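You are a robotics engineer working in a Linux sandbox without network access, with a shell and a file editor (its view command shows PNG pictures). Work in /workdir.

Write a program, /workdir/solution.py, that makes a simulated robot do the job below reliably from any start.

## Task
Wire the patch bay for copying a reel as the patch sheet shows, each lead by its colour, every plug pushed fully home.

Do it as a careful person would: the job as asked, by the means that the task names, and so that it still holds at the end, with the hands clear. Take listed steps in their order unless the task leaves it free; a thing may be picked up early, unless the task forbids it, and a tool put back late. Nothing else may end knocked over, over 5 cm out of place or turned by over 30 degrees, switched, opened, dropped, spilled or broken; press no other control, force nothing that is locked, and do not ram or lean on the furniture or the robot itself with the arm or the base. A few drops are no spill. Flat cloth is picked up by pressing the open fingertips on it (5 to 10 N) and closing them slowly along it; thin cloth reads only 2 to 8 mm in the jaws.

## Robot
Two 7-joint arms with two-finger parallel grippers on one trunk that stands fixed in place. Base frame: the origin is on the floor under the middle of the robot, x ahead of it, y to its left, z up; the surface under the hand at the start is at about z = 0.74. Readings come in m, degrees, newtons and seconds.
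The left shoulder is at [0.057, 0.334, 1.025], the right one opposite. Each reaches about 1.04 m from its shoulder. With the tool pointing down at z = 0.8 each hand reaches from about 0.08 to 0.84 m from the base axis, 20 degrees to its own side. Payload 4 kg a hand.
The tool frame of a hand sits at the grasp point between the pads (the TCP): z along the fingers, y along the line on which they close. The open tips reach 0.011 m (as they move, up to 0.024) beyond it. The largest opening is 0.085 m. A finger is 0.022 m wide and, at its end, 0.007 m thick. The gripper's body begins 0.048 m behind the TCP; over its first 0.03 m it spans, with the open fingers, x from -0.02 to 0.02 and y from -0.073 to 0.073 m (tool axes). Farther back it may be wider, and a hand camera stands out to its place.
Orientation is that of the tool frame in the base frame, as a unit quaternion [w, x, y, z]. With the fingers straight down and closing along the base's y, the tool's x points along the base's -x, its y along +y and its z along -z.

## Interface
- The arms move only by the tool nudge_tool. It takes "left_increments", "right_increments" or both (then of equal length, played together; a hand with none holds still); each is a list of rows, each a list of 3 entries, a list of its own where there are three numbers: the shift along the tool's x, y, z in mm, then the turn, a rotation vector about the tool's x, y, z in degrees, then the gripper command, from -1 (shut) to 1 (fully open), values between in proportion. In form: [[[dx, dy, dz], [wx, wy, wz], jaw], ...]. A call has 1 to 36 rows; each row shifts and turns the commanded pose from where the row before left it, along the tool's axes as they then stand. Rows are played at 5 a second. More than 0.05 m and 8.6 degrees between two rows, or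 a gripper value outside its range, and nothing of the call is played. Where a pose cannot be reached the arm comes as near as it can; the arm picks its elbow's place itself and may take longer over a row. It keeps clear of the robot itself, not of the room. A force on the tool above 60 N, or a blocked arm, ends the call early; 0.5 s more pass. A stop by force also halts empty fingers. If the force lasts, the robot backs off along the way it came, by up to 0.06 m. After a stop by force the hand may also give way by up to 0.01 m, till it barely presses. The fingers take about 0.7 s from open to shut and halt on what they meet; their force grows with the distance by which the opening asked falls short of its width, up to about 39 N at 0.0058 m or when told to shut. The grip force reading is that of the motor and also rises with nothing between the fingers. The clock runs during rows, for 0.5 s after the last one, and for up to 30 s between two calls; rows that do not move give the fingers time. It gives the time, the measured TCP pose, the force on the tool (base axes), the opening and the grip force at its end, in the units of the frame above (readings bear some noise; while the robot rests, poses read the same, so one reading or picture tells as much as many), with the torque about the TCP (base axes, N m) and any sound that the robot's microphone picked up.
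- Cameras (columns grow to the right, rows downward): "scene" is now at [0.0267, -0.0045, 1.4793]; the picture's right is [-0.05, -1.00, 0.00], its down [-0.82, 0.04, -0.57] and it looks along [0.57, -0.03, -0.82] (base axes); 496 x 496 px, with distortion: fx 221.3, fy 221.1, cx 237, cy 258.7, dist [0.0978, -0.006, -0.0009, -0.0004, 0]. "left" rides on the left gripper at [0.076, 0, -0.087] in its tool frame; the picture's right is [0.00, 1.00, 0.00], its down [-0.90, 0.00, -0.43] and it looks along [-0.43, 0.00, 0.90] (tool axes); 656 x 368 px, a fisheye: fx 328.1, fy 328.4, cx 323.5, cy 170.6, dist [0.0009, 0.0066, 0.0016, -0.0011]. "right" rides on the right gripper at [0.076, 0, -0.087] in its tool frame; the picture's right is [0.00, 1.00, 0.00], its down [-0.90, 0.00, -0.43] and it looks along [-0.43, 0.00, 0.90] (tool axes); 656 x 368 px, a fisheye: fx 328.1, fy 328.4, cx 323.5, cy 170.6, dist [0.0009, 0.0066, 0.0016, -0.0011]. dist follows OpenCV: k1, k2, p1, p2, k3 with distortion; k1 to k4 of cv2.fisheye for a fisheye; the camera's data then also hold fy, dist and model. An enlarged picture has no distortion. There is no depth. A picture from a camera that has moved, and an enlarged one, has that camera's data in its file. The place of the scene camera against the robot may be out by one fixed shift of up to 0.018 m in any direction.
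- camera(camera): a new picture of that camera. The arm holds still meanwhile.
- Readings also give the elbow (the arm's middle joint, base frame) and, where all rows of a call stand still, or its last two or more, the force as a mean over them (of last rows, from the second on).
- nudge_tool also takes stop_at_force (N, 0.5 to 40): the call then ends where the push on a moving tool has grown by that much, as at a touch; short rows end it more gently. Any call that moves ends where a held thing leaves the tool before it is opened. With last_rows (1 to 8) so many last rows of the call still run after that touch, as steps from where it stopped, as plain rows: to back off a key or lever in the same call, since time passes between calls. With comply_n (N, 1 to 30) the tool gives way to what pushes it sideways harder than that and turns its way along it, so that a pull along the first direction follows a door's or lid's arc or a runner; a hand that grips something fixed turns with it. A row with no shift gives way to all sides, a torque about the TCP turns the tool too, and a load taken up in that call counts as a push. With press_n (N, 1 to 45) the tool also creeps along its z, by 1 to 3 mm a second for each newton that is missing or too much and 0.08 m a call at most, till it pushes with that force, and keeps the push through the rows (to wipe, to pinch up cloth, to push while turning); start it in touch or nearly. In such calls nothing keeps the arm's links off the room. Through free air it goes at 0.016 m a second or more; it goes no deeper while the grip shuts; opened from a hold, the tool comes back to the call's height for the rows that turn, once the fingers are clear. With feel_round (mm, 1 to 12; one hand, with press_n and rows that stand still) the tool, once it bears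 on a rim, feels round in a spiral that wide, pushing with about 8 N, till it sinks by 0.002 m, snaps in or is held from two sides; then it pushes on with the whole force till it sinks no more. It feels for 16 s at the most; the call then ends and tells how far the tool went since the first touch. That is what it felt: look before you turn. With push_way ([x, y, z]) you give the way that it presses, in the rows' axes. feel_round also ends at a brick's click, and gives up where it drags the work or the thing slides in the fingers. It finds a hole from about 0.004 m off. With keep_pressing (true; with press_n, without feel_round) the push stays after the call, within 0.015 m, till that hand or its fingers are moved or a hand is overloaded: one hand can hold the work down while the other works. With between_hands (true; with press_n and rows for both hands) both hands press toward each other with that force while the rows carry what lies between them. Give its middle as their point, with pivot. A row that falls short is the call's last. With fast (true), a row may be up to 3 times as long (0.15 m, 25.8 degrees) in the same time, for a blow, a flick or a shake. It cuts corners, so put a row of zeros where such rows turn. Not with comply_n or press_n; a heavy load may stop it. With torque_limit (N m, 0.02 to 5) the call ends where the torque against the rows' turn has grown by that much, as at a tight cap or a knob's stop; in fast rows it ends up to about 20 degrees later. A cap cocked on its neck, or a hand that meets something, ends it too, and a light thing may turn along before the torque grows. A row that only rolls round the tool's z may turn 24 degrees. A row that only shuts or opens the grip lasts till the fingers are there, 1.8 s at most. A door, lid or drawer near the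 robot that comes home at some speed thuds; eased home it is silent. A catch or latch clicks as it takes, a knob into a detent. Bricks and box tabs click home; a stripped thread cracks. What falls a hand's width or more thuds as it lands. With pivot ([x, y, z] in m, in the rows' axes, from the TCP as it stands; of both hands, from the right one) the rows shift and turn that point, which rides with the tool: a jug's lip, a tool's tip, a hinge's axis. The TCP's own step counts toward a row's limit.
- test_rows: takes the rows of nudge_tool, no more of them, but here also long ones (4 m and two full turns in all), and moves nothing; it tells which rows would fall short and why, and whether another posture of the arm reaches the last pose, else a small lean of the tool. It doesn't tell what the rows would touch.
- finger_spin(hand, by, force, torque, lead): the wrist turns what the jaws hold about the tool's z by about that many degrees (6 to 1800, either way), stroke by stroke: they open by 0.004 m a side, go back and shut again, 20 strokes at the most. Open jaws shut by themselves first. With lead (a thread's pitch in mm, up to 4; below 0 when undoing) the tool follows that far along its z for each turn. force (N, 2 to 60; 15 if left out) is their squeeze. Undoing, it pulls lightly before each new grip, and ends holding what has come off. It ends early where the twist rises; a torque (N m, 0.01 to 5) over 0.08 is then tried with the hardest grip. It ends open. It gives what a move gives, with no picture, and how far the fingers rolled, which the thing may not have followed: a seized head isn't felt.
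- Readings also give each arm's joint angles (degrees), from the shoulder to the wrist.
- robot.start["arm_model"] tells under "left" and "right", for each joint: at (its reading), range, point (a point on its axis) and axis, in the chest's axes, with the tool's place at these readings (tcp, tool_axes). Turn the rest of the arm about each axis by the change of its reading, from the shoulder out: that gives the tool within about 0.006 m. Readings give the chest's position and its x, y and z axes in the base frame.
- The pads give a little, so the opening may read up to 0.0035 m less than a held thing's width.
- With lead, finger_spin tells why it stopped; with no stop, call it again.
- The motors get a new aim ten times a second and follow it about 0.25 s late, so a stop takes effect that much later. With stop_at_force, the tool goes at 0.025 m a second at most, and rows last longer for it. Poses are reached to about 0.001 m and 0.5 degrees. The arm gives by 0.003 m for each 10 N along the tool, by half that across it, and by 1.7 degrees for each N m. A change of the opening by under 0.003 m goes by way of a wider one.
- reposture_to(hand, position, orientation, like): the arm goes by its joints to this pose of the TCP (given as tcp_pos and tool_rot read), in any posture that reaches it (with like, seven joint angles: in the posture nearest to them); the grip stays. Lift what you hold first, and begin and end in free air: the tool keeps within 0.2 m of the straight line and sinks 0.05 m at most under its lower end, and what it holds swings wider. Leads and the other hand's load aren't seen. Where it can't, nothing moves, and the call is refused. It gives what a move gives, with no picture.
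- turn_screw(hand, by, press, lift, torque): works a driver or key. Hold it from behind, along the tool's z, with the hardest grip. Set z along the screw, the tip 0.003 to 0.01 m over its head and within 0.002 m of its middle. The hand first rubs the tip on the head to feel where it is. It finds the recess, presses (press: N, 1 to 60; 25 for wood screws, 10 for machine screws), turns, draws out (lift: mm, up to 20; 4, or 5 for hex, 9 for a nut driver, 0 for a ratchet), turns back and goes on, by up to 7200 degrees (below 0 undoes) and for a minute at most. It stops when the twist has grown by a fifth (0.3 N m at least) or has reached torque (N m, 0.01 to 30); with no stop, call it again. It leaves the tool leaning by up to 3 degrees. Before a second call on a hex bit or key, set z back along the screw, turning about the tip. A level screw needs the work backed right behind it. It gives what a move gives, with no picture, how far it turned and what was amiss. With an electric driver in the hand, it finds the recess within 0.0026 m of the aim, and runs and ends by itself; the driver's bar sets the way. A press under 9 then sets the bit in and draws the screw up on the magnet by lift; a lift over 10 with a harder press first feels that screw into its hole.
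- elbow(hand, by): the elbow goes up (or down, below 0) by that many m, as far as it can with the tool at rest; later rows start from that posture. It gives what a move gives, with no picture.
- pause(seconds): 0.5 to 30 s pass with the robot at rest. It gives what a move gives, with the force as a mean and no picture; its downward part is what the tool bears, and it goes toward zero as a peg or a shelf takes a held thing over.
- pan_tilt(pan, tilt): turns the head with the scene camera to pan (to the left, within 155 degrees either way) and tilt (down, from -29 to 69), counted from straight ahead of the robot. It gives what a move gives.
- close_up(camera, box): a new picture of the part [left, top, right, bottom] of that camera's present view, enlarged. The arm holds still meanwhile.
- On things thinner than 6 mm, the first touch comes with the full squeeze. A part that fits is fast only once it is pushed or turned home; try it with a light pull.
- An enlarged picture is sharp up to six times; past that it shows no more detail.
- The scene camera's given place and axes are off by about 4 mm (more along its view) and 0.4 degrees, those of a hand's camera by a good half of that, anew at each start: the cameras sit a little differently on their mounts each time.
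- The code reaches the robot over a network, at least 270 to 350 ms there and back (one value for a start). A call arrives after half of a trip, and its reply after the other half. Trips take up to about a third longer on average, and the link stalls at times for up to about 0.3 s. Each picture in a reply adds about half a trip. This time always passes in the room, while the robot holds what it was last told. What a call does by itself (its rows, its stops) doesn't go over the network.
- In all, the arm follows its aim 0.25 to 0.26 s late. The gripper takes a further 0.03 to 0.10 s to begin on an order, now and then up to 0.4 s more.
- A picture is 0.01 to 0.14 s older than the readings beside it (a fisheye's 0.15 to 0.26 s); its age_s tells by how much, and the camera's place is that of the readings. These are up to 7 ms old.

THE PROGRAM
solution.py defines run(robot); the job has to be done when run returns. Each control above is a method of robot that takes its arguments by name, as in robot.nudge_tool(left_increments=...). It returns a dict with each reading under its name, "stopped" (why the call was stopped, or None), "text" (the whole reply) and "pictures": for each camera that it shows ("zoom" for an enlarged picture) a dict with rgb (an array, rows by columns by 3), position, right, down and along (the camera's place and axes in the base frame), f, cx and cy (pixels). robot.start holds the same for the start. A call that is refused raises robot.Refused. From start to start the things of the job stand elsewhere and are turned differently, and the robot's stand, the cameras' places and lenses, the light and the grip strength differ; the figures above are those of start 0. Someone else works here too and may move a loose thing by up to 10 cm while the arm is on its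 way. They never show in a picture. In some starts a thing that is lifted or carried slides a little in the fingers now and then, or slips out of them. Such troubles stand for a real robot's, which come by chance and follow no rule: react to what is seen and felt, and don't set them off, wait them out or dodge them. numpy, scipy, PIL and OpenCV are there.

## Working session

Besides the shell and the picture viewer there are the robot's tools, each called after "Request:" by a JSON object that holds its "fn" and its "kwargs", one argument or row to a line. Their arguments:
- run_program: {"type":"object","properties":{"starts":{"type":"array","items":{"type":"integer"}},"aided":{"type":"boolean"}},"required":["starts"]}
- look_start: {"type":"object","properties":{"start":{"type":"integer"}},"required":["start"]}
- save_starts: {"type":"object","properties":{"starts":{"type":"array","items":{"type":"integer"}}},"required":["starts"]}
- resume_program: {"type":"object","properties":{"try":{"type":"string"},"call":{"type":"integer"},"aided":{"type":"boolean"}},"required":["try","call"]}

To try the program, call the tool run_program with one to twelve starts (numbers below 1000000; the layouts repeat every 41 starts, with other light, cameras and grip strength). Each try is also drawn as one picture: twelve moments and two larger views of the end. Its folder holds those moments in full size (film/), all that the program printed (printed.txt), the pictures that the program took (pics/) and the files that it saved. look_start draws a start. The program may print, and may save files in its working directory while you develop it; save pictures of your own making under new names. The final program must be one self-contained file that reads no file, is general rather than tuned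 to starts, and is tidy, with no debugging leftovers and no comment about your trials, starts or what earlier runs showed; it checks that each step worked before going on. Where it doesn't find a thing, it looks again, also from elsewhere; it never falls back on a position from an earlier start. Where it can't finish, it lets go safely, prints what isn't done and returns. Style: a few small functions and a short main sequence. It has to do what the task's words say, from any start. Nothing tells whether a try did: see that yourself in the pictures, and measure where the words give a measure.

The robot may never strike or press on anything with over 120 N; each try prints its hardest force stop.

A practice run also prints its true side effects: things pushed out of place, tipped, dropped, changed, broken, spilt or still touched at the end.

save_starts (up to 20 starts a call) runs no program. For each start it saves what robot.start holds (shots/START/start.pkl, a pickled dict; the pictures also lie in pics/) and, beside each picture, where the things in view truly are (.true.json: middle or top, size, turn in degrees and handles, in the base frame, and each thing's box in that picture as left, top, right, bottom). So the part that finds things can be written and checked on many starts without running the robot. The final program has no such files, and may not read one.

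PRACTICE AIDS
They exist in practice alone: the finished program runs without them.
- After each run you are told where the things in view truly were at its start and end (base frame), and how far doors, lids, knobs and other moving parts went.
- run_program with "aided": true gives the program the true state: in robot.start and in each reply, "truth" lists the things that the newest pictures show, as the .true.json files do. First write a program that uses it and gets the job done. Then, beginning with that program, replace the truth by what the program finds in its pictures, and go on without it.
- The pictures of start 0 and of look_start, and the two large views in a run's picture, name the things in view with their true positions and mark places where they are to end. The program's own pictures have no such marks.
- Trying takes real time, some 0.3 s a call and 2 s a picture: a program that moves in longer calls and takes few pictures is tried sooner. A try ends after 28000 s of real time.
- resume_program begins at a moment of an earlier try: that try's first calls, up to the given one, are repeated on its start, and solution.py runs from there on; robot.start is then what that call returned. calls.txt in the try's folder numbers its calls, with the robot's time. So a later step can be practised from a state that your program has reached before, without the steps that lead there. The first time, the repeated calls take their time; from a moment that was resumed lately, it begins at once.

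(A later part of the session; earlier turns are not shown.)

```bash
cd /workdir && ls && cat mk.sh && wc -l src/*.py && cat src/a_head.py
```

```text
__pycache__
br.sh
dev.py
exp.py
g.py
gp.py
kin0.py
lay.py
lib0.py
lib1.py
m1.py
m2.py
m3.py
m4.py
mk.sh
mont.py
off.py
old21
old_onehand.py
old_p3_job.py
old_p3_robot.py
old_plan.py
old_twohand.py
pic.py
pics
runs
sc.sh
shots
solution.py
src
start0
t1.py
t10.py
t2.py
t3.py
t4.py
t5.py
t6.py
t7.py
t8.py
t9.py
v
#!/bin/bash
# mk.sh [extra python lines]: development build
cd /workdir
(cat src/*.py; echo; echo '_TRACE="survey scan inspect search take put_down plug_in insert sweep lay_anew advance check".split()'; cat dev.py; echo "$1") > solution.py
python -m py_compile solution.py
  151 src/a_head.py
  277 src/b_vision.py
  159 src/c_robot.py
   80 src/d_plan.py
  457 src/e_job.py
 1124 total
"""Wire the patch bay as the patch sheet shows.

A lead's first plug is gripped at a slant and pushed into the far row, while its second plug
is laid down in front of the bay. That one is gripped from above and pushed into the near row
with the hand almost level. Lengths are in metres and angles in degrees.
"""
from collections import namedtuple
from contextlib import suppress
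from itertools import product

import cv2
import numpy as np
from scipy.ndimage import map_coordinates
from scipy.optimize import least_squares, minimize
from scipy.spatial.transform import Rotation

TABLE_Z = 0.74
UP = np.array([0.0, 0.0, 1.0])

# The bay: its height, the spacing of its sockets, and the radius of the ring round each.
BAY_HEIGHT, COLUMN_GAP, ROW_GAP, RING = 0.05, 0.047, 0.060, 0.009
SOCKETS = np.array([[(0.5 - row) * ROW_GAP, (2.5 - column) * COLUMN_GAP, 0.0]
                    for row in range(2) for column in range(6)])
BAY_OUTLINE = ((-0.075, 0.075), (-0.150, 0.168))

# A plug: the lengths of its pin, barrel and strain relief, and its radii.
PIN, BARREL, RELIEF = 0.030, 0.034, 0.012
PIN_RADIUS, BARREL_RADIUS, CORD_RADIUS = 0.0031, 0.0075, 0.0023

# The sheet: its size and lean, and its diagram's width and lower and upper edge.
SHEET_WIDTH, SHEET_HEIGHT, SHEET_LEAN = 0.42, 0.297, 30.0
DIAGRAM = (0.395, 0.116, 0.262)

# Each lead's log(red/green) and log(blue/green) against the grey of the table.
HUES = {"red": (1.1, -0.1), "blue": (-0.37, 0.44), "yellow": (0.10, -0.75),
        "green": (-0.52, -0.41), "white": (0.0, 0.0)}

# The robot: its jaws' opening, a height above all on the table, and an arm's joints at rest.
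FULL_OPENING, CLEAR_Z = 0.085, TABLE_Z + 0.36
REST_JOINTS = [-88, 23, -65, 85, 3, 93, 113]
SHOULDER, HAND_LENGTH, WRIST_SPAN = np.array([0.057, 0.334, 1.025]), 0.31, (0.30, 0.732)

# The hand's tilts against a plug, below zero with the camera on the side of the cord. The slant
# suits every socket, the steep ones only the near row.
SLANT, STEEP = 30, (-78, -68, -58)

# Where, from the barrel's middle, a plug can be gripped: on the barrel, the pin or the strain relief.
ON_BARREL, ON_PIN, ON_RELIEF = 0.0, 0.035, -0.031

# How far behind the bay's middle the hands may go; the stands are beyond that.
REAR = 0.14

# The strip of table in front of the bay, and the way over it (to the side of the socket,
# height) on which a hanging lead lays its lower plug down.
STRIP = -0.175
LAYING = [(0.15, 0.46), (0.15, 0.42), (0.08, 0.39), (0.01, 0.32), (-0.01, 0.24)]

# Where, from the bay, a hand looks for lost plugs, and how many setbacks a lead may have.
SEARCH_PLACES = [(x, y) for y in (0.3, 0.18, 0.42, 0.06) for x in (-0.17, -0.05, 0.07)]
PATIENCE = 15

# Where a pin feels for its socket.
PECKS = [(a * 0.0018, 0.0, 0.0) for a in (0, 1, -1, 2, -2, 3, -3, 4, -4)]
PECKS[3:3] = [(0.0, 0.0015, 0.0), (0.0, -0.0015, 0.0)]

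# The ways in which a pin sweeps cords off its socket, from straight out of the bay's row.
SWEEPS = [0, 35, -35, 0, 45, -45, 20, -20]

Target = namedtuple("Target", "socket heading")


class Plug(namedtuple("Plug", "centre axis score")):
    """The middle of a plug's barrel, the way its pin points, and how well it was seen."""

    @property
    def heading(self):
        return np.degrees(np.arctan2(self.axis[1], self.axis[0]))

    @property
    def dip(self):
        return np.degrees(np.arcsin(-self.axis[2]))

    @property
    def tip(self):
        return self.centre + (BARREL / 2 + PIN) * self.axis


class Pose(namedtuple("Pose", "position heading dip bank", defaults=[0.0])):
    """A pose of the tool. It points along direction(heading, dip), with the camera on top at
    dip 0 and on the side of the heading at dip 90, and is then banked about the heading."""

    LEVEL = np.array([[0, 0, 1], [0, -1, 0], [1, 0, 0]])

    @classmethod
    def of(cls, position, axes):
        heading, bank, dip = Rotation.from_matrix(axes @ cls.LEVEL).as_euler("ZXY", degrees=True)
        return cls(position, heading, dip, bank)

    @property
    def axes(self):
        turn = Rotation.from_euler("ZXY", [self.heading, self.bank, self.dip], degrees=True)
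        return turn.as_matrix() @ self.LEVEL

    def shifted(self, shift):
        return self._replace(position=self.position + shift)

    def raised(self, height):
        return self.shifted(height * UP)

    def withdrawn(self, distance):
        return self.shifted(-distance * self.axes[:, 2])


class Trouble(Exception):
    """A step did not work out."""


def turn_z(angle):
    c, s = np.cos(np.radians(angle)), np.sin(np.radians(angle))
    return np.array([[c, -s, 0.0], [s, c, 0.0], [0.0, 0.0, 1.0]])


def direction(heading, dip=0.0):
    """The unit vector at a heading about z, pointing below the horizontal by dip."""
    h, d = np.broadcast_arrays(np.radians(heading), np.radians(dip))
    return np.stack([np.cos(h) * np.cos(d), np.sin(h) * np.cos(d), -np.sin(d)], axis=-1)


def wrap(angle):
    return (angle + 180) % 360 - 180


def unit(vector):
    return vector / np.maximum(np.linalg.norm(vector, axis=-1, keepdims=True), 1e-9)


def lattice(xs, ys, zs):
    return np.stack(np.meshgrid(xs, ys, zs), axis=-1).reshape(-1, 3)


class Place:
    """Where an upright thing stands and how it is turned."""

    def __init__(self, x, y, z, turn):
        self.origin, self.turn, self.axes = np.array([x, y, z]), turn, turn_z(turn)

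    def to_base(self, points):
        return self.origin + np.asarray(points) @ self.axes.T

    def to_own(self, points):
        return (np.asarray(points) - self.origin) @ self.axes
```

```bash
cd /workdir && cat src/c_robot.py src/d_plan.py
```

```text
# ---------------------------------------------------------------- the robot

class Camera:
    """One of the robot's cameras, with what has been learnt about its mount and colour cast."""

    def __init__(self, robot, name):
        self.robot, self.name = robot, name
        self.correction, self.grey = np.zeros(6), np.zeros(2)
        self.refresh()

    def refresh(self):
        self.lens = self.robot.camera(camera=self.name)["pictures"][self.name]
        self.position = self.lens["position"]
        self.axes = np.column_stack([self.lens[k] for k in ("right", "down", "along")])

    def look(self, point, radius):
        """An enlarged view of what lies within that radius of the point."""
        lens, (height, width) = self.lens, self.lens["rgb"].shape[:2]
        seen = (point - self.position) @ self.axes + radius * direction([45, 135, 225, 315]) * 2 ** 0.5
        off = np.linalg.norm(seen[:, :2], axis=1)
        angle = np.arctan2(off, seen[:, 2])
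        if lens.get("model") != "fisheye":
            angle = np.tan(np.minimum(angle, 1.1))
        pixels = [lens["cx"], lens["cy"]] + (lens["f"] * angle / off)[:, None] * seen[:, :2]
        low = np.clip(pixels.min(axis=0), 0, [width - 40, height - 40])
        high = np.clip(pixels.max(axis=0), low + 40, [width, height])
        reply = self.robot.close_up(camera=self.name, box=[int(v) for v in (*low, *high)])
        return View(reply["pictures"]["zoom"], self.correction, self.grey)


class Hand:
    """One arm with its gripper and camera."""

    def __init__(self, robot, side):
        self.robot, self.side, self.sign = robot, side, 1 if side == "left" else -1
        self.reading, self.sounds = robot.pause(seconds=0.5), ""
        self.opening, self.parked = self.read("gripper_width"), False
        self.camera, self.bay, self.hold, self.offset = Camera(robot, side), None, None, 0.0
        pose = self.pose()
        self.mount = (self.camera.position - pose.position) @ pose.axes, pose.axes.T @ self.camera.axes

    def read(self, name):
        return self.reading[f"{self.side}_{name}"]

    def pose(self):
        """The pose of the point midway between the pads."""
        w, x, y, z = self.read("tool_rot")
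        axes = Rotation.from_quat([x, y, z, w]).as_matrix()
        return Pose.of(self.read("tcp_pos") + self.offset * axes[:, 1], axes)

    def height(self):
        return self.pose().position[2]

    def holds(self):
        return self.opening == 0 and self.read("gripper_width") > 0.002

    def jaw(self):
        return float(np.clip(2 * self.opening / FULL_OPENING - 1, -1, 1))

    def between(self, poses, step, turn):
        """Poses at most that far apart on the way from the first of these through the others,
        with the headings kept within the turn that the wrist can cover."""
        middle = -40 * self.sign
        stations = [np.r_[pose.position, middle + wrap(pose.heading - middle), pose.dip, pose.bank] for pose in poses]
        for start, change in zip(stations, np.diff(stations, axis=0)):
            count = int(max(np.linalg.norm(change[:3]) / step, np.abs(change[3:]).sum() / turn)) + 1
            for station in start + np.arange(1, count + 1)[:, None] / count * change:
                yield Pose(station[:3], *station[3:])

    def rows(self, poses, step, turn=8.4):
        last, rows = self.pose(), []
        for pose in self.between([last, *poses], step, turn):
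            axes = last.axes
            spin = Rotation.from_matrix(axes.T @ pose.axes).as_rotvec(degrees=True)
            rows.append([(1000 * (pose.position - last.position) @ axes).tolist(), spin.tolist(), self.jaw()])
            last = pose
        return rows

    def spans(self, *poses):
        """Whether, all along the way, the wrist is neither too near to the shoulder nor too far from it."""
        shoulder = SHOULDER * [1, self.sign, 1]
        return all(WRIST_SPAN[0] < np.linalg.norm(pose.withdrawn(HAND_LENGTH).position - shoulder) < WRIST_SPAN[1]
                   for pose in (poses[0], *self.between(poses, 0.1, 30)))

    def reaches(self, *poses):
        rows = {f"{self.side}_increments": self.rows(poses, 0.3, 90)}
        with suppress(self.robot.Refused):
            return self.spans(*poses) and "short" not in self.robot.test_rows(**rows)["text"]
        return False

    def play(self, rows, **stops):
        """Play the rows; tells whether they were stopped."""
        self.parked = False
        for first in range(0, len(rows), 36):
            self.reading = self.robot.nudge_tool(**{f"{self.side}_increments": rows[first:first + 36]}, **stops)
            self.sounds += self.reading.get("heard") or ""
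            if self.reading["stopped"]:
                return True
        return False

    def move(self, *poses, step=0.04, **stops):
        """Go through free air by way of the poses."""
        stopped = self.play(self.rows(poses, step), **stops)
        if stopped or np.linalg.norm(self.pose().position - poses[-1].position) > 0.015:
            raise Trouble(f"the {self.side} hand did not get where it was sent")

    def carry(self, *poses):
        """Move slowly, and stop if a cord catches on something."""
        self.move(*poses, stop_at_force=6)

    def settle(self, pose):
        """Go to a pose near by and take out what error is left."""
        for _ in range(3):
            self.play(self.rows([pose], 0.02))
            if np.linalg.norm((self.pose().position - pose.position) * [1, 1, 0.5]) < 0.0005:
                break

    def press(self, rise, force):
        """Go up or down slowly until the push has grown by that force."""
        self.play(self.rows([self.pose().raised(rise)], 0.002), stop_at_force=force)

    def nudge(self, shift):
        self.play(self.rows([self.pose().shifted(shift)], 0.005))

    def grip(self, opening):
        """Set the jaws; gives the opening that they reach."""
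        self.opening = opening
        self.play([[[0, 0, 0], [0, 0, 0], self.jaw()]])
        return self.read("gripper_width")

    def look(self, point, radius):
        pose, (place, axes) = self.pose(), self.mount
        self.camera.position, self.camera.axes = pose.position + pose.axes @ place, pose.axes @ axes
        return self.camera.look(point, radius)

    def viewpoint(self, point, heading, dip, distance):
        """The pose at which the camera faces the point from that distance."""
        pose, (place, axes) = Pose(point, heading, dip), self.mount
        return pose.shifted(-pose.axes @ (place + distance * axes[:, 2]))

    def park(self):
        """Go up and out to the side, where the head's camera sees past the arm."""
        if self.parked:
            return
        (x, y, z), heading, dip, _ = self.pose()
        self.opening = max(self.opening, 0.03)
        self.play(self.rows([Pose(np.array([min(x, 0.47), y, max(z, CLEAR_Z)]), heading, max(dip, 70))], 0.04))
        rest = Pose(np.array([0.35, 0.5 * self.sign, CLEAR_Z]), -90 * self.sign, 70)
        x, y, z, w = Rotation.from_matrix(rest.axes).as_quat()
        for _ in range(2):
            try:
                self.reading = self.robot.reposture_to(hand=self.side, position=rest.position.tolist(),
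                                                       orientation=[w, x, y, z], like=REST_JOINTS)
                break
            except self.robot.Refused:
                self.play(self.rows([rest], 0.04))
        self.parked = True


# ---------------------------------------------------------------- grips

class Hold(namedtuple("Hold", "tilt tip")):
    """How a plug lies in the hand: the hand's tilt against it, and its tip in the tool's axes."""

    @classmethod
    def usual(cls, tilt, along=ON_BARREL):
        """The hold near the pads' ends that the fingertips get when they touch the table."""
        sin, cos, sign = abs(np.sin(np.radians(tilt))), np.cos(np.radians(tilt)), np.sign(tilt)
        ahead = 0.024 * cos + 0.011 * sin - 0.010 - along + BARREL / 2 + PIN
        below = 0.024 * sin + 0.011 * abs(cos) - BARREL_RADIUS
        return cls(tilt, np.array([sign * (ahead * sin - below * cos), 0.0, ahead * cos + below * sin]))

    def pose(self, point, heading, dip, bank=0.0):
        """The hand's pose when the tip is at the point and the pin along direction(heading, dip)."""
        if self.tilt < 0:
            heading, dip = heading + 180, 180 - dip
        pose = Pose(point, heading, dip + self.tilt, bank)
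        return pose.shifted(-pose.axes @ self.tip)


class Grip(namedtuple("Grip", "plug tilt along bank opening aside")):
    """A way to set the open fingers round a plug."""

    @property
    def hold(self):
        return Hold.usual(self.tilt, self.along)

    @property
    def pose(self):
        pose = self.hold.pose(self.plug.tip, self.plug.heading, self.plug.dip, self.bank)
        return pose.shifted(self.aside * pose.axes[:, 1])


def plug_balls(plug):
    """A plug and the start of its cord as balls (x, y, z, radius)."""
    parts = [(a, BARREL_RADIUS) for a in np.linspace(-0.013, 0.013, 7)]
    parts += [(BARREL / 2 + a, PIN_RADIUS) for a in np.linspace(0.004, PIN - 0.003, 6)]
    parts += [(-BARREL / 2 - a, 0.004 if a < RELIEF else CORD_RADIUS) for a in np.arange(0.004, 0.03, 0.005)]
    along, radius = np.array(parts).T
    return np.column_stack([plug.centre + along[:, None] * plug.axis, radius])


def balls(points, radius):
    return np.column_stack([points.reshape(-1, 3), np.full(points.size // 3, radius)])


def clearance(pose, opening, obstacles):
    """The least distance between the hand and the balls."""
    pad = opening / 2
    boxes = np.array([[-0.011, pad, -0.013, 0.011, pad + 0.007, 0.024],      # pad
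                      [-0.009, pad, -0.013, 0.009, pad + 0.013, 0.014],      # finger
                      [-0.015, pad, -0.024, 0.015, pad + 0.024, -0.012],     # knuckle
                      [-0.020, pad, -0.035, 0.020, pad + 0.036, -0.024],     # links
                      [-0.020, 0.0, -0.100, 0.020, 0.072, -0.035],           # body
                      [-0.055, 0.0, -0.122, 0.000, 0.020, -0.085],           # connector
                      [0.000, 0.0, -0.170, 0.100, 0.046, -0.084],            # cameras
                      [-0.048, 0.0, -0.360, 0.048, 0.048, -0.100]])          # wrist
    own = (obstacles[:, :3] - pose.position) @ pose.axes
    own[:, 1] = np.abs(own[:, 1])
    outside = np.maximum(boxes[:, None, :3] - own, own - boxes[:, None, 3:])
    return (np.linalg.norm(np.maximum(outside, 0), axis=2) - obstacles[:, 3]).min()


def roomiest(grip, obstacles):
    """The room for the hand, and the grip, with the opening and shift that leave the most."""
    obstacles = np.vstack([obstacles, plug_balls(grip.plug)])
    jaws = [(0.022, 0.0), (0.020, 0.0), (0.020, 0.001), (0.020, -0.001)]
    if grip.along != ON_BARREL:
        jaws += [(0.020, 0.004), (0.020, -0.004), (0.015, 0.0), (0.015, 0.002), (0.015, -0.002)]
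    grips = [grip._replace(opening=opening, aside=aside) for opening, aside in jaws]
    return max(((round(min(clearance(grip.pose, grip.opening, obstacles), 0.003), 4), grip) for grip in grips),
               key=lambda option: option[0])


def over(pose):
    """A pose well above this one, and nearer to the robot if this one is far off."""
    return pose.shifted([min(0.66 - pose.position[0], 0.0), 0.0, 0.13])
```

```bash
cd /workdir && cat src/e_job.py
```

```text
# ---------------------------------------------------------------- the job

class Job:
    """The robot, and what is known about the things on the table."""

    def __init__(self, robot):
        self.robot = robot
        self.hands = [Hand(robot, "left"), Hand(robot, "right")]
        self.filled, self.setbacks, self.misses = {}, dict.fromkeys(HUES, 0), []

    def park(self, but=None):
        for hand in self.hands:
            if hand is not but:
                hand.park()

    def survey(self):
        """Find the bay, learn the cameras' mounts from it, and read the sheet."""
        self.park()
        self.robot.pan_tilt(pan=0, tilt=52)
        self.head = Camera(self.robot, "scene")
        for x, y in ((0.6, -0.02), (0.6, 0.25), (0.6, -0.3), (0.8, 0.0), (0.4, 0.0)):
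            around = np.array([x, y, TABLE_Z + BAY_HEIGHT])
            view = self.head.look(around, 0.28)
            rough = find_bay(view, around, 0.3)
            if rough is not None:
                break
        else:
            raise Trouble("the patch bay is not in sight")
        self.head.grey = np.median(view.tones()[1], axis=(0, 1))
        for hand in self.hands:
            self.calibrate(hand, rough)
        self.bay = self.hands[0].bay
        self.level = self.bay.origin[2] - BAY_HEIGHT + BARREL_RADIUS
        spread = np.r_[[1e-5] * 4, [0.01] * 3, [0.005] * 3]
        self.head.correction = fit_bay_and_camera([(view.picture, ring_pixels(view, rough))], self.bay, spread)[1]
        for x, y, radius in ((0.16, -0.27, 0.33), (0.16, -0.1, 0.4), (0.16, 0.27, 0.33), (0.16, -0.4, 0.4)):
            found = read_sheet(self.head.look(self.bay.to_base([x, y, 0.08]), radius))
            if found:
                self.sheet, self.wiring = found
                return
        raise Trouble("the patch sheet cannot be read")

    def calibrate(self, hand, bay):
        """Learn how the hand's camera is mounted, and where it sees the bay and the fingers."""
        spread, sightings = np.r_[0.02, 0.02, 1e-5, 3, [0.003] * 3, [0.005] * 3], []
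        point = bay.to_base([-0.02, 0.07 * hand.sign, 0.0])
        hand.grip(FULL_OPENING)
        for heading, dip, distance in ((90, 65, 0.33), (10, 45, 0.25), (70, 60, 0.23), (180, 115, 0.28), (180, 115, 0.20)):
            with suppress(Trouble):
                hand.move(hand.viewpoint(point, bay.turn - heading * hand.sign, dip, distance))
            view = hand.look(point, 0.15)
            seen = seen if sightings else find_bay(view, bay.origin, 0.2) or bay
            rings = ring_pixels(view, seen)
            if len(rings) >= 4:
                if not sightings:
                    hand.camera.grey = np.median(view.tones()[1], axis=(0, 1))
                sightings.append((view.picture, rings))
                seen, hand.camera.correction = fit_bay_and_camera(sightings, bay, spread)
        if len(sightings) < 3:
            raise Trouble(f"the {hand.side} camera cannot make out the sockets")
        hand.grip(0.0)
        hand.bay, hand.offset = seen, slit_offset(hand.look(hand.pose().position, 0.03), hand.pose())
        hand.park()

    def seated(self, socket):
        return Plug(self.bay.to_base(SOCKETS[socket]) + BARREL / 2 * UP, -UP, 1.0)

    def empty_sockets(self, colour):
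        return [socket for socket in self.wiring[colour] if socket not in self.filled]

    def anchor(self, colour):
        """The socket that holds one plug of that lead, or None."""
        return next((socket for socket in self.wiring[colour] if socket in self.filled), None)

    def is_loose(self, plug, colour):
        """Whether what the head's camera sees is neither a seated plug nor behind the bay."""
        ray = unit(plug.centre - self.head.position)
        seated = [self.seated(k).centre for k in self.filled if self.filled[k] == colour]
        return (-0.3 < self.bay.to_own(plug.centre)[0] < REAR
                and all(np.linalg.norm(np.cross(p - plug.centre, ray)) > 0.014 for p in seated))

    def scan(self):
        """Note where the head's camera sees loose plugs."""
        self.park()
        self.loose = {colour: [] for colour in HUES}
        for y in (0.0, 0.33, -0.33):
            point = self.bay.to_base([-0.07, y, -BAY_HEIGHT])
            view = self.head.look(point, 0.22)
            for colour in HUES:
                plugs = Search([view], colour, point).plugs([self.level], [0], 0.4)
                self.loose[colour] = distinct(self.loose[colour] + [p for p in plugs if self.is_loose(p, colour)])

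    def inspect(self, point):
        """Look at what lies round that point from two places, and note the plugs there."""
        x, y, _ = self.bay.to_own(point)
        below = self.bay.to_base([min(x + 0.03, REAR - 0.1), y, -BAY_HEIGHT])
        hand = max(self.hands, key=lambda hand: hand.sign * below[1])
        self.park(but=hand)
        hand.opening, views = FULL_OPENING, []
        for shift in (0.0, -0.09):
            pose = hand.viewpoint(np.r_[np.clip(below[0], 0.42, 0.68) + shift, below[1:]], -90 * hand.sign, 65, 0.31)
            with suppress(Trouble):
                hand.move(*([pose.raised(0.1)] if hand.parked else []), pose)
            views.append(hand.look(point, 0.09))
        seen = {}
        for colour in HUES:
            search, seen[colour] = Search(views, colour, point), []
            for plug in search.plugs(self.level + np.arange(0, 0.11, 0.004), [-25, 0, 25, 50, 75], 0.55):
                if plug.centre[2] < self.level + 0.003:
                    plug = search.refine(Plug(np.r_[plug.centre[:2], self.level], direction(plug.heading), 0))
                if plug.score > 0.65 and all(np.linalg.norm(self.seated(k).centre - plug.centre) > 0.014
                                             for k in self.filled):
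                    seen[colour].append(plug)
            afar = [plug for plug in self.loose[colour] if np.linalg.norm(plug.centre - point) > 0.06]
            self.loose[colour] = distinct(seen[colour] + afar)
        return seen

    def fixtures(self):
        """The bay, its plugs, the sheet and what stands behind them, as balls."""
        (front, back), (right, left) = BAY_OUTLINE
        bay = lattice(np.linspace(front + 0.004, back - 0.004, 16), np.linspace(right + 0.004, left - 0.004, 32),
                      np.linspace(-0.044, -0.004, 5))
        rear = lattice([REAR + 0.005], np.arange(-0.7, 0.7, 0.025), np.arange(-0.04, 0.23, 0.025))
        sheet = on_sheet(self.sheet, np.linspace(-0.5, 0.5, 21)[:, None] * SHEET_WIDTH,
                         np.linspace(0, SHEET_HEIGHT, 15))
        return np.vstack([balls(self.bay.to_base(bay), 0.004), balls(self.bay.to_base(rear), 0.012),
                          balls(sheet, 0.015), *(plug_balls(self.seated(k)) for k in self.filled)])

    def grips(self, plug, ways):
        """The grips of those (tilt, along) that a hand can take, as (cost, hand, grip). Each costs
        more the tighter it is among loose plugs, and the more often it has failed."""
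        fixtures = self.fixtures()
        others = [other for plugs in self.loose.values() for other in plugs
                  if other.score > 0.75 and np.linalg.norm(other.centre - plug.centre) > 0.01]
        obstacles = np.vstack([fixtures, *map(plug_balls, others)])
        for rank, (tilt, along) in enumerate(ways):
            for hand, bank in product(self.hands, (0, 7, -7) if plug.dip == 0 else (0,)):
                grip = Grip(plug, tilt, along, bank, 0.022, 0.0)
                slant_suits = plug.dip == 0 and abs(wrap(plug.heading + 90 * hand.sign)) < 80
                if (slant_suits if tilt == SLANT else 45 < grip.pose.dip < 135) and hand.spans(over(grip.pose), grip.pose):
                    room, grip = roomiest(grip, obstacles)
                    misses = sum(np.linalg.norm(grip.pose.position - miss) < 0.008 for miss in self.misses)
                    cost = (0.2 * rank + abs(bank) / 5 + 400 * (0.003 - room) + 20 * (room < 0.0005) + 3 * misses
                            + 2 * (1 - plug.score) + plug.centre[0] - hand.sign * plug.centre[1])
                    if clearance(grip.pose, grip.opening, fixtures) > 0.001:
                        yield cost, hand, grip

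    def mouth(self, hand, hold, target):
        """The pose that holds the pin's tip at the mouth of the socket."""
        return hold.pose(hand.bay.to_base(SOCKETS[target.socket]), target.heading, 90)

    def targets(self, hand, hold, socket, but=None):
        """The best sides from which the hand can push a plug into the socket, past the other plugs."""
        obstacles = np.vstack([np.zeros((1, 4)), *(plug_balls(self.seated(k)) for k in self.filled if k != but)])
        options = []
        for turn in range(-35, 36, 10):
            target = Target(socket, self.bay.turn + 180 - turn * hand.sign)
            mouth = self.mouth(hand, hold, target)
            room = min(clearance(mouth.raised(-PIN), 0.024, obstacles), 0.01)
            if room > 0.001 and hand.spans(mouth.raised(0.075), mouth.raised(-PIN)):
                options.append((abs(turn - 4) / 20000 - room, target))
        return [target for _, target in sorted(options)[:3:2]]

    def nearest_way(self, hand, start, way):
        """The way on from the start, shifted to the hand's side as far as its reach demands."""
        for shift in np.arange(0.0, 0.2, 0.03):
            shifted = [pose.shifted([0.0, shift * hand.sign, 0.0]) for pose in way]
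            if hand.spans(*start, *shifted):
                break
        return shifted

    def way_to_lay(self, hand, hold, start, socket):
        """The poses that lift a lead by the held plug and lay its other plug down on the strip."""
        heading, dip = (-85, 0) if hold.tilt == SLANT else (-160, 30)
        heading = self.bay.turn + heading * hand.sign
        ahead = 0.08 * direction(heading) + (BARREL / 2 + PIN) * direction(heading, dip)
        way = self.nearest_way(hand, [], [
            hold.pose(self.bay.to_base([STRIP, SOCKETS[socket][1] + aside * hand.sign, height - BAY_HEIGHT]) + ahead,
                      heading, dip) for aside, height in LAYING])
        return [over(start), way[0].shifted([0.0, start.position[1] - way[0].position[1], 0.0]), *way]

    def way_to_socket(self, hand, hold, start, target, loose):
        """The poses that stand the held plug upright over its socket; a lead that is loose at its
        other end is laid out first."""
        way = self.way_to_lay(hand, hold, start, target.socket) if loose else [start.raised(0.1)]
        front = self.bay.to_base([STRIP + 0.03, SOCKETS[target.socket][1], 0.09])
        way += self.nearest_way(hand, way[-1:], [hold.pose(front, target.heading, 90 if hold.tilt == SLANT else 40)])
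        return way + [self.mouth(hand, hold, target).raised(0.075)]

    def options(self, colour, plugs):
        """What a hand might do with one of the plugs, as (cost, hand, grip, socket); with no
        socket, the plug is only moved to a better place."""
        (far, near), loose = self.wiring[colour], self.anchor(colour) is None
        for plug in plugs:
            upright = np.clip(80 - plug.dip, 50, 110)
            kinds = [(far, 0, [(SLANT, ON_BARREL)]),
                     (near, 2 * loose, [(tilt, ON_BARREL) for tilt in ((SLANT, *STEEP) if loose else (*STEEP, SLANT))]),
                     (None, 6, list(product((upright, -upright), (ON_BARREL, ON_PIN, ON_RELIEF))))]
            for socket, extra, ways in kinds:
                if socket not in self.filled:
                    yield from ((cost + extra, hand, grip, socket) for cost, hand, grip in self.grips(plug, ways)
                                if socket is None or cost < 20)

    def plan(self, colour, plugs, limit):
        """The cheapest (hand, grip, target) under the limit that the arm can carry out, or None."""
        options = sorted(self.options(colour, plugs), key=lambda option: option[0])
        print("  options", [(round(c, 1), h.side[0], g.tilt, g.along, g.bank, k) for c, h, g, k in options[:12]])
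        for cost, hand, grip, socket in options:
            way = [over(grip.pose), grip.pose]
            targets = [None] if socket is None else self.targets(hand, grip.hold, socket)
            if cost < limit and targets and hand.reaches(*way):
                for target in targets:
                    if target is None or hand.reaches(
                            *way, *self.way_to_socket(hand, grip.hold, grip.pose, target, self.anchor(colour) is None),
                            self.mouth(hand, grip.hold, target).raised(-PIN)):
                        return hand, grip, target
        return None

    def search(self, colour):
        """Look over the table with the hands' cameras until a plug of that colour shows."""
        for sign, (x, y) in product((1, -1), SEARCH_PLACES):
            if self.inspect(self.bay.to_base([x, y * sign, -BAY_HEIGHT]))[colour]:
                return

    def find(self, colour, limit):
        """A plan for a loose plug of that colour, or None."""
        if self.setbacks[colour] >= 3 and self.anchor(colour) is None and len(self.loose[colour]) < 2:
            self.search(colour)
        looked, plugs = [], []
        for rough in self.loose[colour][:3]:
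            if len(plugs) < len(self.empty_sockets(colour)) and all(
                    np.linalg.norm(rough.centre - point) > 0.05 for point in looked):
                looked.append(rough.centre)
                plugs = distinct(plugs + self.inspect(rough.centre)[colour])
        return self.plan(colour, plugs[:2], limit)

    def take(self, hand, grip, colour):
        """Go down to the plug, see that it is still there, and grip it."""
        self.park(but=hand)
        hand.opening = grip.opening + 0.015
        hand.move(over(grip.pose), grip.pose.raised(0.045))
        now = Search([hand.look(grip.plug.centre, 0.05)], colour, grip.plug.centre).refine(grip.plug)
        print("  relook", round(now.score, 2), 1000 * (now.centre - grip.plug.centre), wrap(now.heading - grip.plug.heading))
        if now.score < 0.5 or np.linalg.norm(now.centre - grip.plug.centre) > 0.005:
            raise Trouble(f"the {colour} plug has moved")
        if now.dip == 0 and now.score > 0.8:
            grip = grip._replace(plug=now)
        hand.opening = grip.opening
        hand.settle(grip.pose.raised(0.018))
        hand.press(-0.021 if now.dip == 0 else -0.019, 3)
        width, pose = hand.grip(0.0), hand.pose()
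        if not (0.012 if grip.along == ON_BARREL else 0.003) < width < 0.0165:
            hand.grip(grip.opening + 0.004)
            raise Trouble(f"the {hand.side} hand has no clean grip on the {colour} plug")
        hand.hold = Hold(grip.tilt, (grip.plug.tip - pose.position) @ pose.axes * [1, 0, 1])
        print("  hold", np.round(1000 * (hand.hold.tip - grip.hold.tip), 1))

    def put_down(self, hand, colour):
        """Lay the held plug on a free part of the strip, or failing that on what is under it."""
        anchor, heading = self.anchor(colour), self.bay.turn - 100 * hand.sign
        start = SOCKETS[anchor][1] - 0.12 * hand.sign if anchor is not None else self.bay.to_own(hand.pose().position)[1]
        others = [plug.centre for plugs in self.loose.values() for plug in plugs[:2]] + [np.zeros(3)]
        spots = self.bay.to_base(lattice([STRIP + 0.01], start + np.arange(-0.12, 0.25, 0.03) * hand.sign, [-BAY_HEIGHT]))

        def cost(spot):
            room = np.linalg.norm(others - (spot - 0.04 * direction(heading)), axis=1).min()
            return np.linalg.norm(spot - spots[0]) - 5 * min(room, 0.07)

        hand.press(0.04, 25)
        for spot in sorted(spots, key=cost):
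            down = hand.hold.pose(spot + 0.03 * UP, heading, 15)
            way = [hand.pose().raised(max(TABLE_Z + 0.14 - hand.height(), 0.0)),
                   down.shifted(-0.06 * direction(heading)).raised(0.07), down]
            if hand.reaches(*way):
                with suppress(Trouble):
                    hand.carry(*way)
                break
        hand.press(TABLE_Z + 0.01 - hand.height(), 3)

    def touch(self, hand, mouth, offset, above, below):
        """Lower the pin beside the socket's middle until it meets something; gives its height there."""
        hand.settle(mouth.raised(above).shifted(turn_z(mouth.heading) @ offset))
        hand.press(-above - below, 7)
        print("peck", offset, round(1000 * (hand.height() - mouth.position[2]), 1), hand.read("force"))
        return hand.height() - mouth.position[2]

    def socket_error(self, hand, socket):
        """How far from their expected places the hand's camera now sees the sockets near that one."""
        places = hand.bay.to_base(SOCKETS)
        view = hand.look(places[socket], 0.075)
        errors = [view.at_height(pixel, places[k][2]) - places[k] for k, pixel in ring_pixels(view, hand.bay).items()
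                  if np.linalg.norm(places[k] - places[socket]) < 0.11]
        print("  rings", len(errors), np.round(1000 * np.median(errors or [np.zeros(3)], axis=0), 1))
        return np.median(errors or [np.zeros(3)], axis=0)

    def sweep(self, hand, mouth, socket, angle):
        """Push what cords lie on the socket out over the bay's edge with the pin."""
        way, length = (direction(angle), 0.055) if socket < 6 else (-direction(angle), 0.085)
        low, way = mouth.raised(0.002), self.bay.axes @ way
        with suppress(Trouble):
            hand.carry(low.shifted(-0.012 * way).raised(0.012), low.shifted(-0.012 * way), low.shifted(length * way))
        hand.move(low.raised(0.002), step=0.01)

    def find_socket(self, hand, mouth):
        """Peck round the socket until the pin sinks into it."""
        for offset in PECKS:
            hand.nudge(0.004 * UP)
            height = self.touch(hand, mouth, offset, 0.004, 0.014)
            if height < -0.008:
                return
            if height < -0.005 and offset != PECKS[0]:
                break
        raise Trouble("the pin does not find its socket")

    def snaps(self, hand):
        """Push the plug down in steps, giving way sideways; tells whether it snapped home."""
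        hand.press(-0.012, 9)
        for _ in range(10):
            force = np.array(hand.read("force"))
            if force[2] > (16 if "snap" in hand.sounds else 27):
                break
            hand.nudge(np.r_[0.00015 * force[:2], -0.004])
            print("  push", round(1000 * (hand.height() - self.bay.origin[2]), 1), hand.read("force"), hand.sounds)
        z = hand.height()
        hand.nudge(0.00025 * max(hand.read("force")[2], 0) * UP)
        print("home", round(1000 * (z - self.bay.origin[2]), 1), hand.sounds)
        return "snap" in hand.sounds

    def grip_in_socket(self, hand, pose):
        """Grip a plug that stands in a socket."""
        hand.settle(pose)
        if hand.grip(0.0) < 0.012:
            hand.grip(0.026)
            raise Trouble("no plug stands in the socket")

    def insert(self, hand, target):
        """Push the held plug home. If it stops short, grip it afresh, or clear the cords away."""
        error = np.zeros(3)
        for angle in [None, *SWEEPS]:
            hand.sounds, mouth = "", self.mouth(hand, hand.hold, target).shifted(error)
            surface = mouth.raised(self.touch(hand, mouth, (0.0, 0.007, 0.0), 0.016, 0.018))
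            if abs(surface.position[2] - mouth.position[2]) > 0.015 or not hand.holds():
                raise Trouble("the plug has slid in the jaws")
            if angle is None:
                error = self.socket_error(hand, target.socket)
                surface = surface.shifted(error)
            else:
                hand.look(hand.bay.to_base(SOCKETS[target.socket]), 0.075)
                self.sweep(hand, surface, target.socket, angle)
            self.find_socket(hand, surface)
            if self.snaps(hand):
                return
            short = np.clip(hand.height() - surface.position[2] + PIN, 0.003, 0.02)
            hand.grip(0.021)
            hand.hold = Hold.usual(hand.hold.tilt)
            mouth = self.mouth(hand, hand.hold, target).shifted(error)
            self.grip_in_socket(hand, mouth.raised(short + 0.002 - PIN))
            if angle is None and self.snaps(hand):
                return
            hand.press(mouth.position[2] + 0.016 - hand.height(), 25)
        raise Trouble("the plug does not go home")

    def plug_in(self, hand, target, colour):
        """Carry the held plug to its socket and push it home."""
        *way, last = self.way_to_socket(hand, hand.hold, hand.pose(), target, self.anchor(colour) is None)
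        hand.move(*way, step=0.016)
        hand.carry(last, last.raised(-0.055))
        self.insert(hand, target)
        self.filled[target.socket] = colour
        hand.grip(0.026)

    def let_go(self, hand, colour):
        """Put down what the hand still holds, open it and draw it back."""
        if hand.holds():
            self.put_down(hand, colour)
        hand.grip(max(hand.opening, 0.026))
        with suppress(Trouble):
            hand.move(hand.pose().withdrawn(0.08), step=0.025)

    def fetch(self, colour, hand, grip, target):
        """Bring a loose plug into its socket, or at least to a better place."""
        try:
            self.misses.append(grip.pose.position)
            self.take(hand, grip, colour)
            if target is None:
                raise Trouble(f"the {colour} plug had to be moved first")
            self.plug_in(hand, target, colour)
            self.misses.pop()
        finally:
            self.let_go(hand, colour)

    def plan_anew(self, colour):
        """A hand, and the targets from and to which it can move the lead's one seated plug."""
        anchor, hold = self.anchor(colour), Hold.usual(SLANT)
        hands = sorted(self.hands, key=lambda hand: -hand.sign * self.seated(self.wiring[colour][0]).centre[1])
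        for socket, hand in product(self.wiring[colour], hands[::-1] if self.setbacks[colour] % 3 == 2 else hands):
            for source, target in product(*(self.targets(hand, hold, k, but=anchor) for k in (anchor, socket))):
                home = self.mouth(hand, hold, source).raised(-PIN)
                if hand.reaches(home.withdrawn(0.08).raised(0.1), home,
                                *self.way_to_socket(hand, hold, home.raised(0.04), target, True)):
                    return hand, source, target
        raise Trouble(f"no hand reaches socket {anchor}")

    def lay_anew(self, colour):
        """Draw out the one plug of a lead that is in, lay the lead out, and plug it into the far row."""
        self.park()
        hand, source, target = self.plan_anew(colour)
        hand.opening, hand.hold = 0.026, Hold.usual(SLANT)
        home = self.mouth(hand, hand.hold, source).raised(-PIN)
        try:
            hand.move(home.withdrawn(0.08).raised(0.1), home.withdrawn(0.08))
            hand.carry(home)
            self.grip_in_socket(hand, home)
            del self.filled[source.socket]
            hand.press(PIN + 0.01, 35)
            hand.carry(*self.way_to_lay(hand, hand.hold, hand.pose(), target.socket)[:2])
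            self.plug_in(hand, target, colour)
        finally:
            self.let_go(hand, colour)

    def next_lead(self):
        """The unfinished lead to go on with: one that is half done, else the one that lies nearest;
        after some setbacks the others come first."""
        def rank(colour):
            nearest = min([plug.centre[0] for plug in self.loose[colour][:2]] + [9])
            return self.setbacks[colour] // 6, self.anchor(colour) is None, colour == "white", nearest

        self.scan()
        return min((colour for colour in HUES if self.empty_sockets(colour) and self.setbacks[colour] < PATIENCE),
                   key=rank, default=None)

    def advance(self, colour):
        """Get one more plug of that lead in."""
        half_done = self.anchor(colour) is not None
        plan = self.find(colour, 5 if half_done and self.setbacks[colour] % 4 != 3 else np.inf)
        if plan:
            self.fetch(colour, *plan)
        elif half_done:
            self.setbacks[colour] += 1
            self.lay_anew(colour)
        else:
            self.setbacks[colour] += 2
            raise Trouble(f"no {colour} plug can be found that a hand can grip")


def run(robot):
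    job = Job(robot)
    job.survey()
    while colour := job.next_lead():
        try:
            job.advance(colour)
        except Trouble as trouble:
            print("Not done:", trouble)
            job.setbacks[colour] += 1
    print("FILLED", len(job.filled))
```

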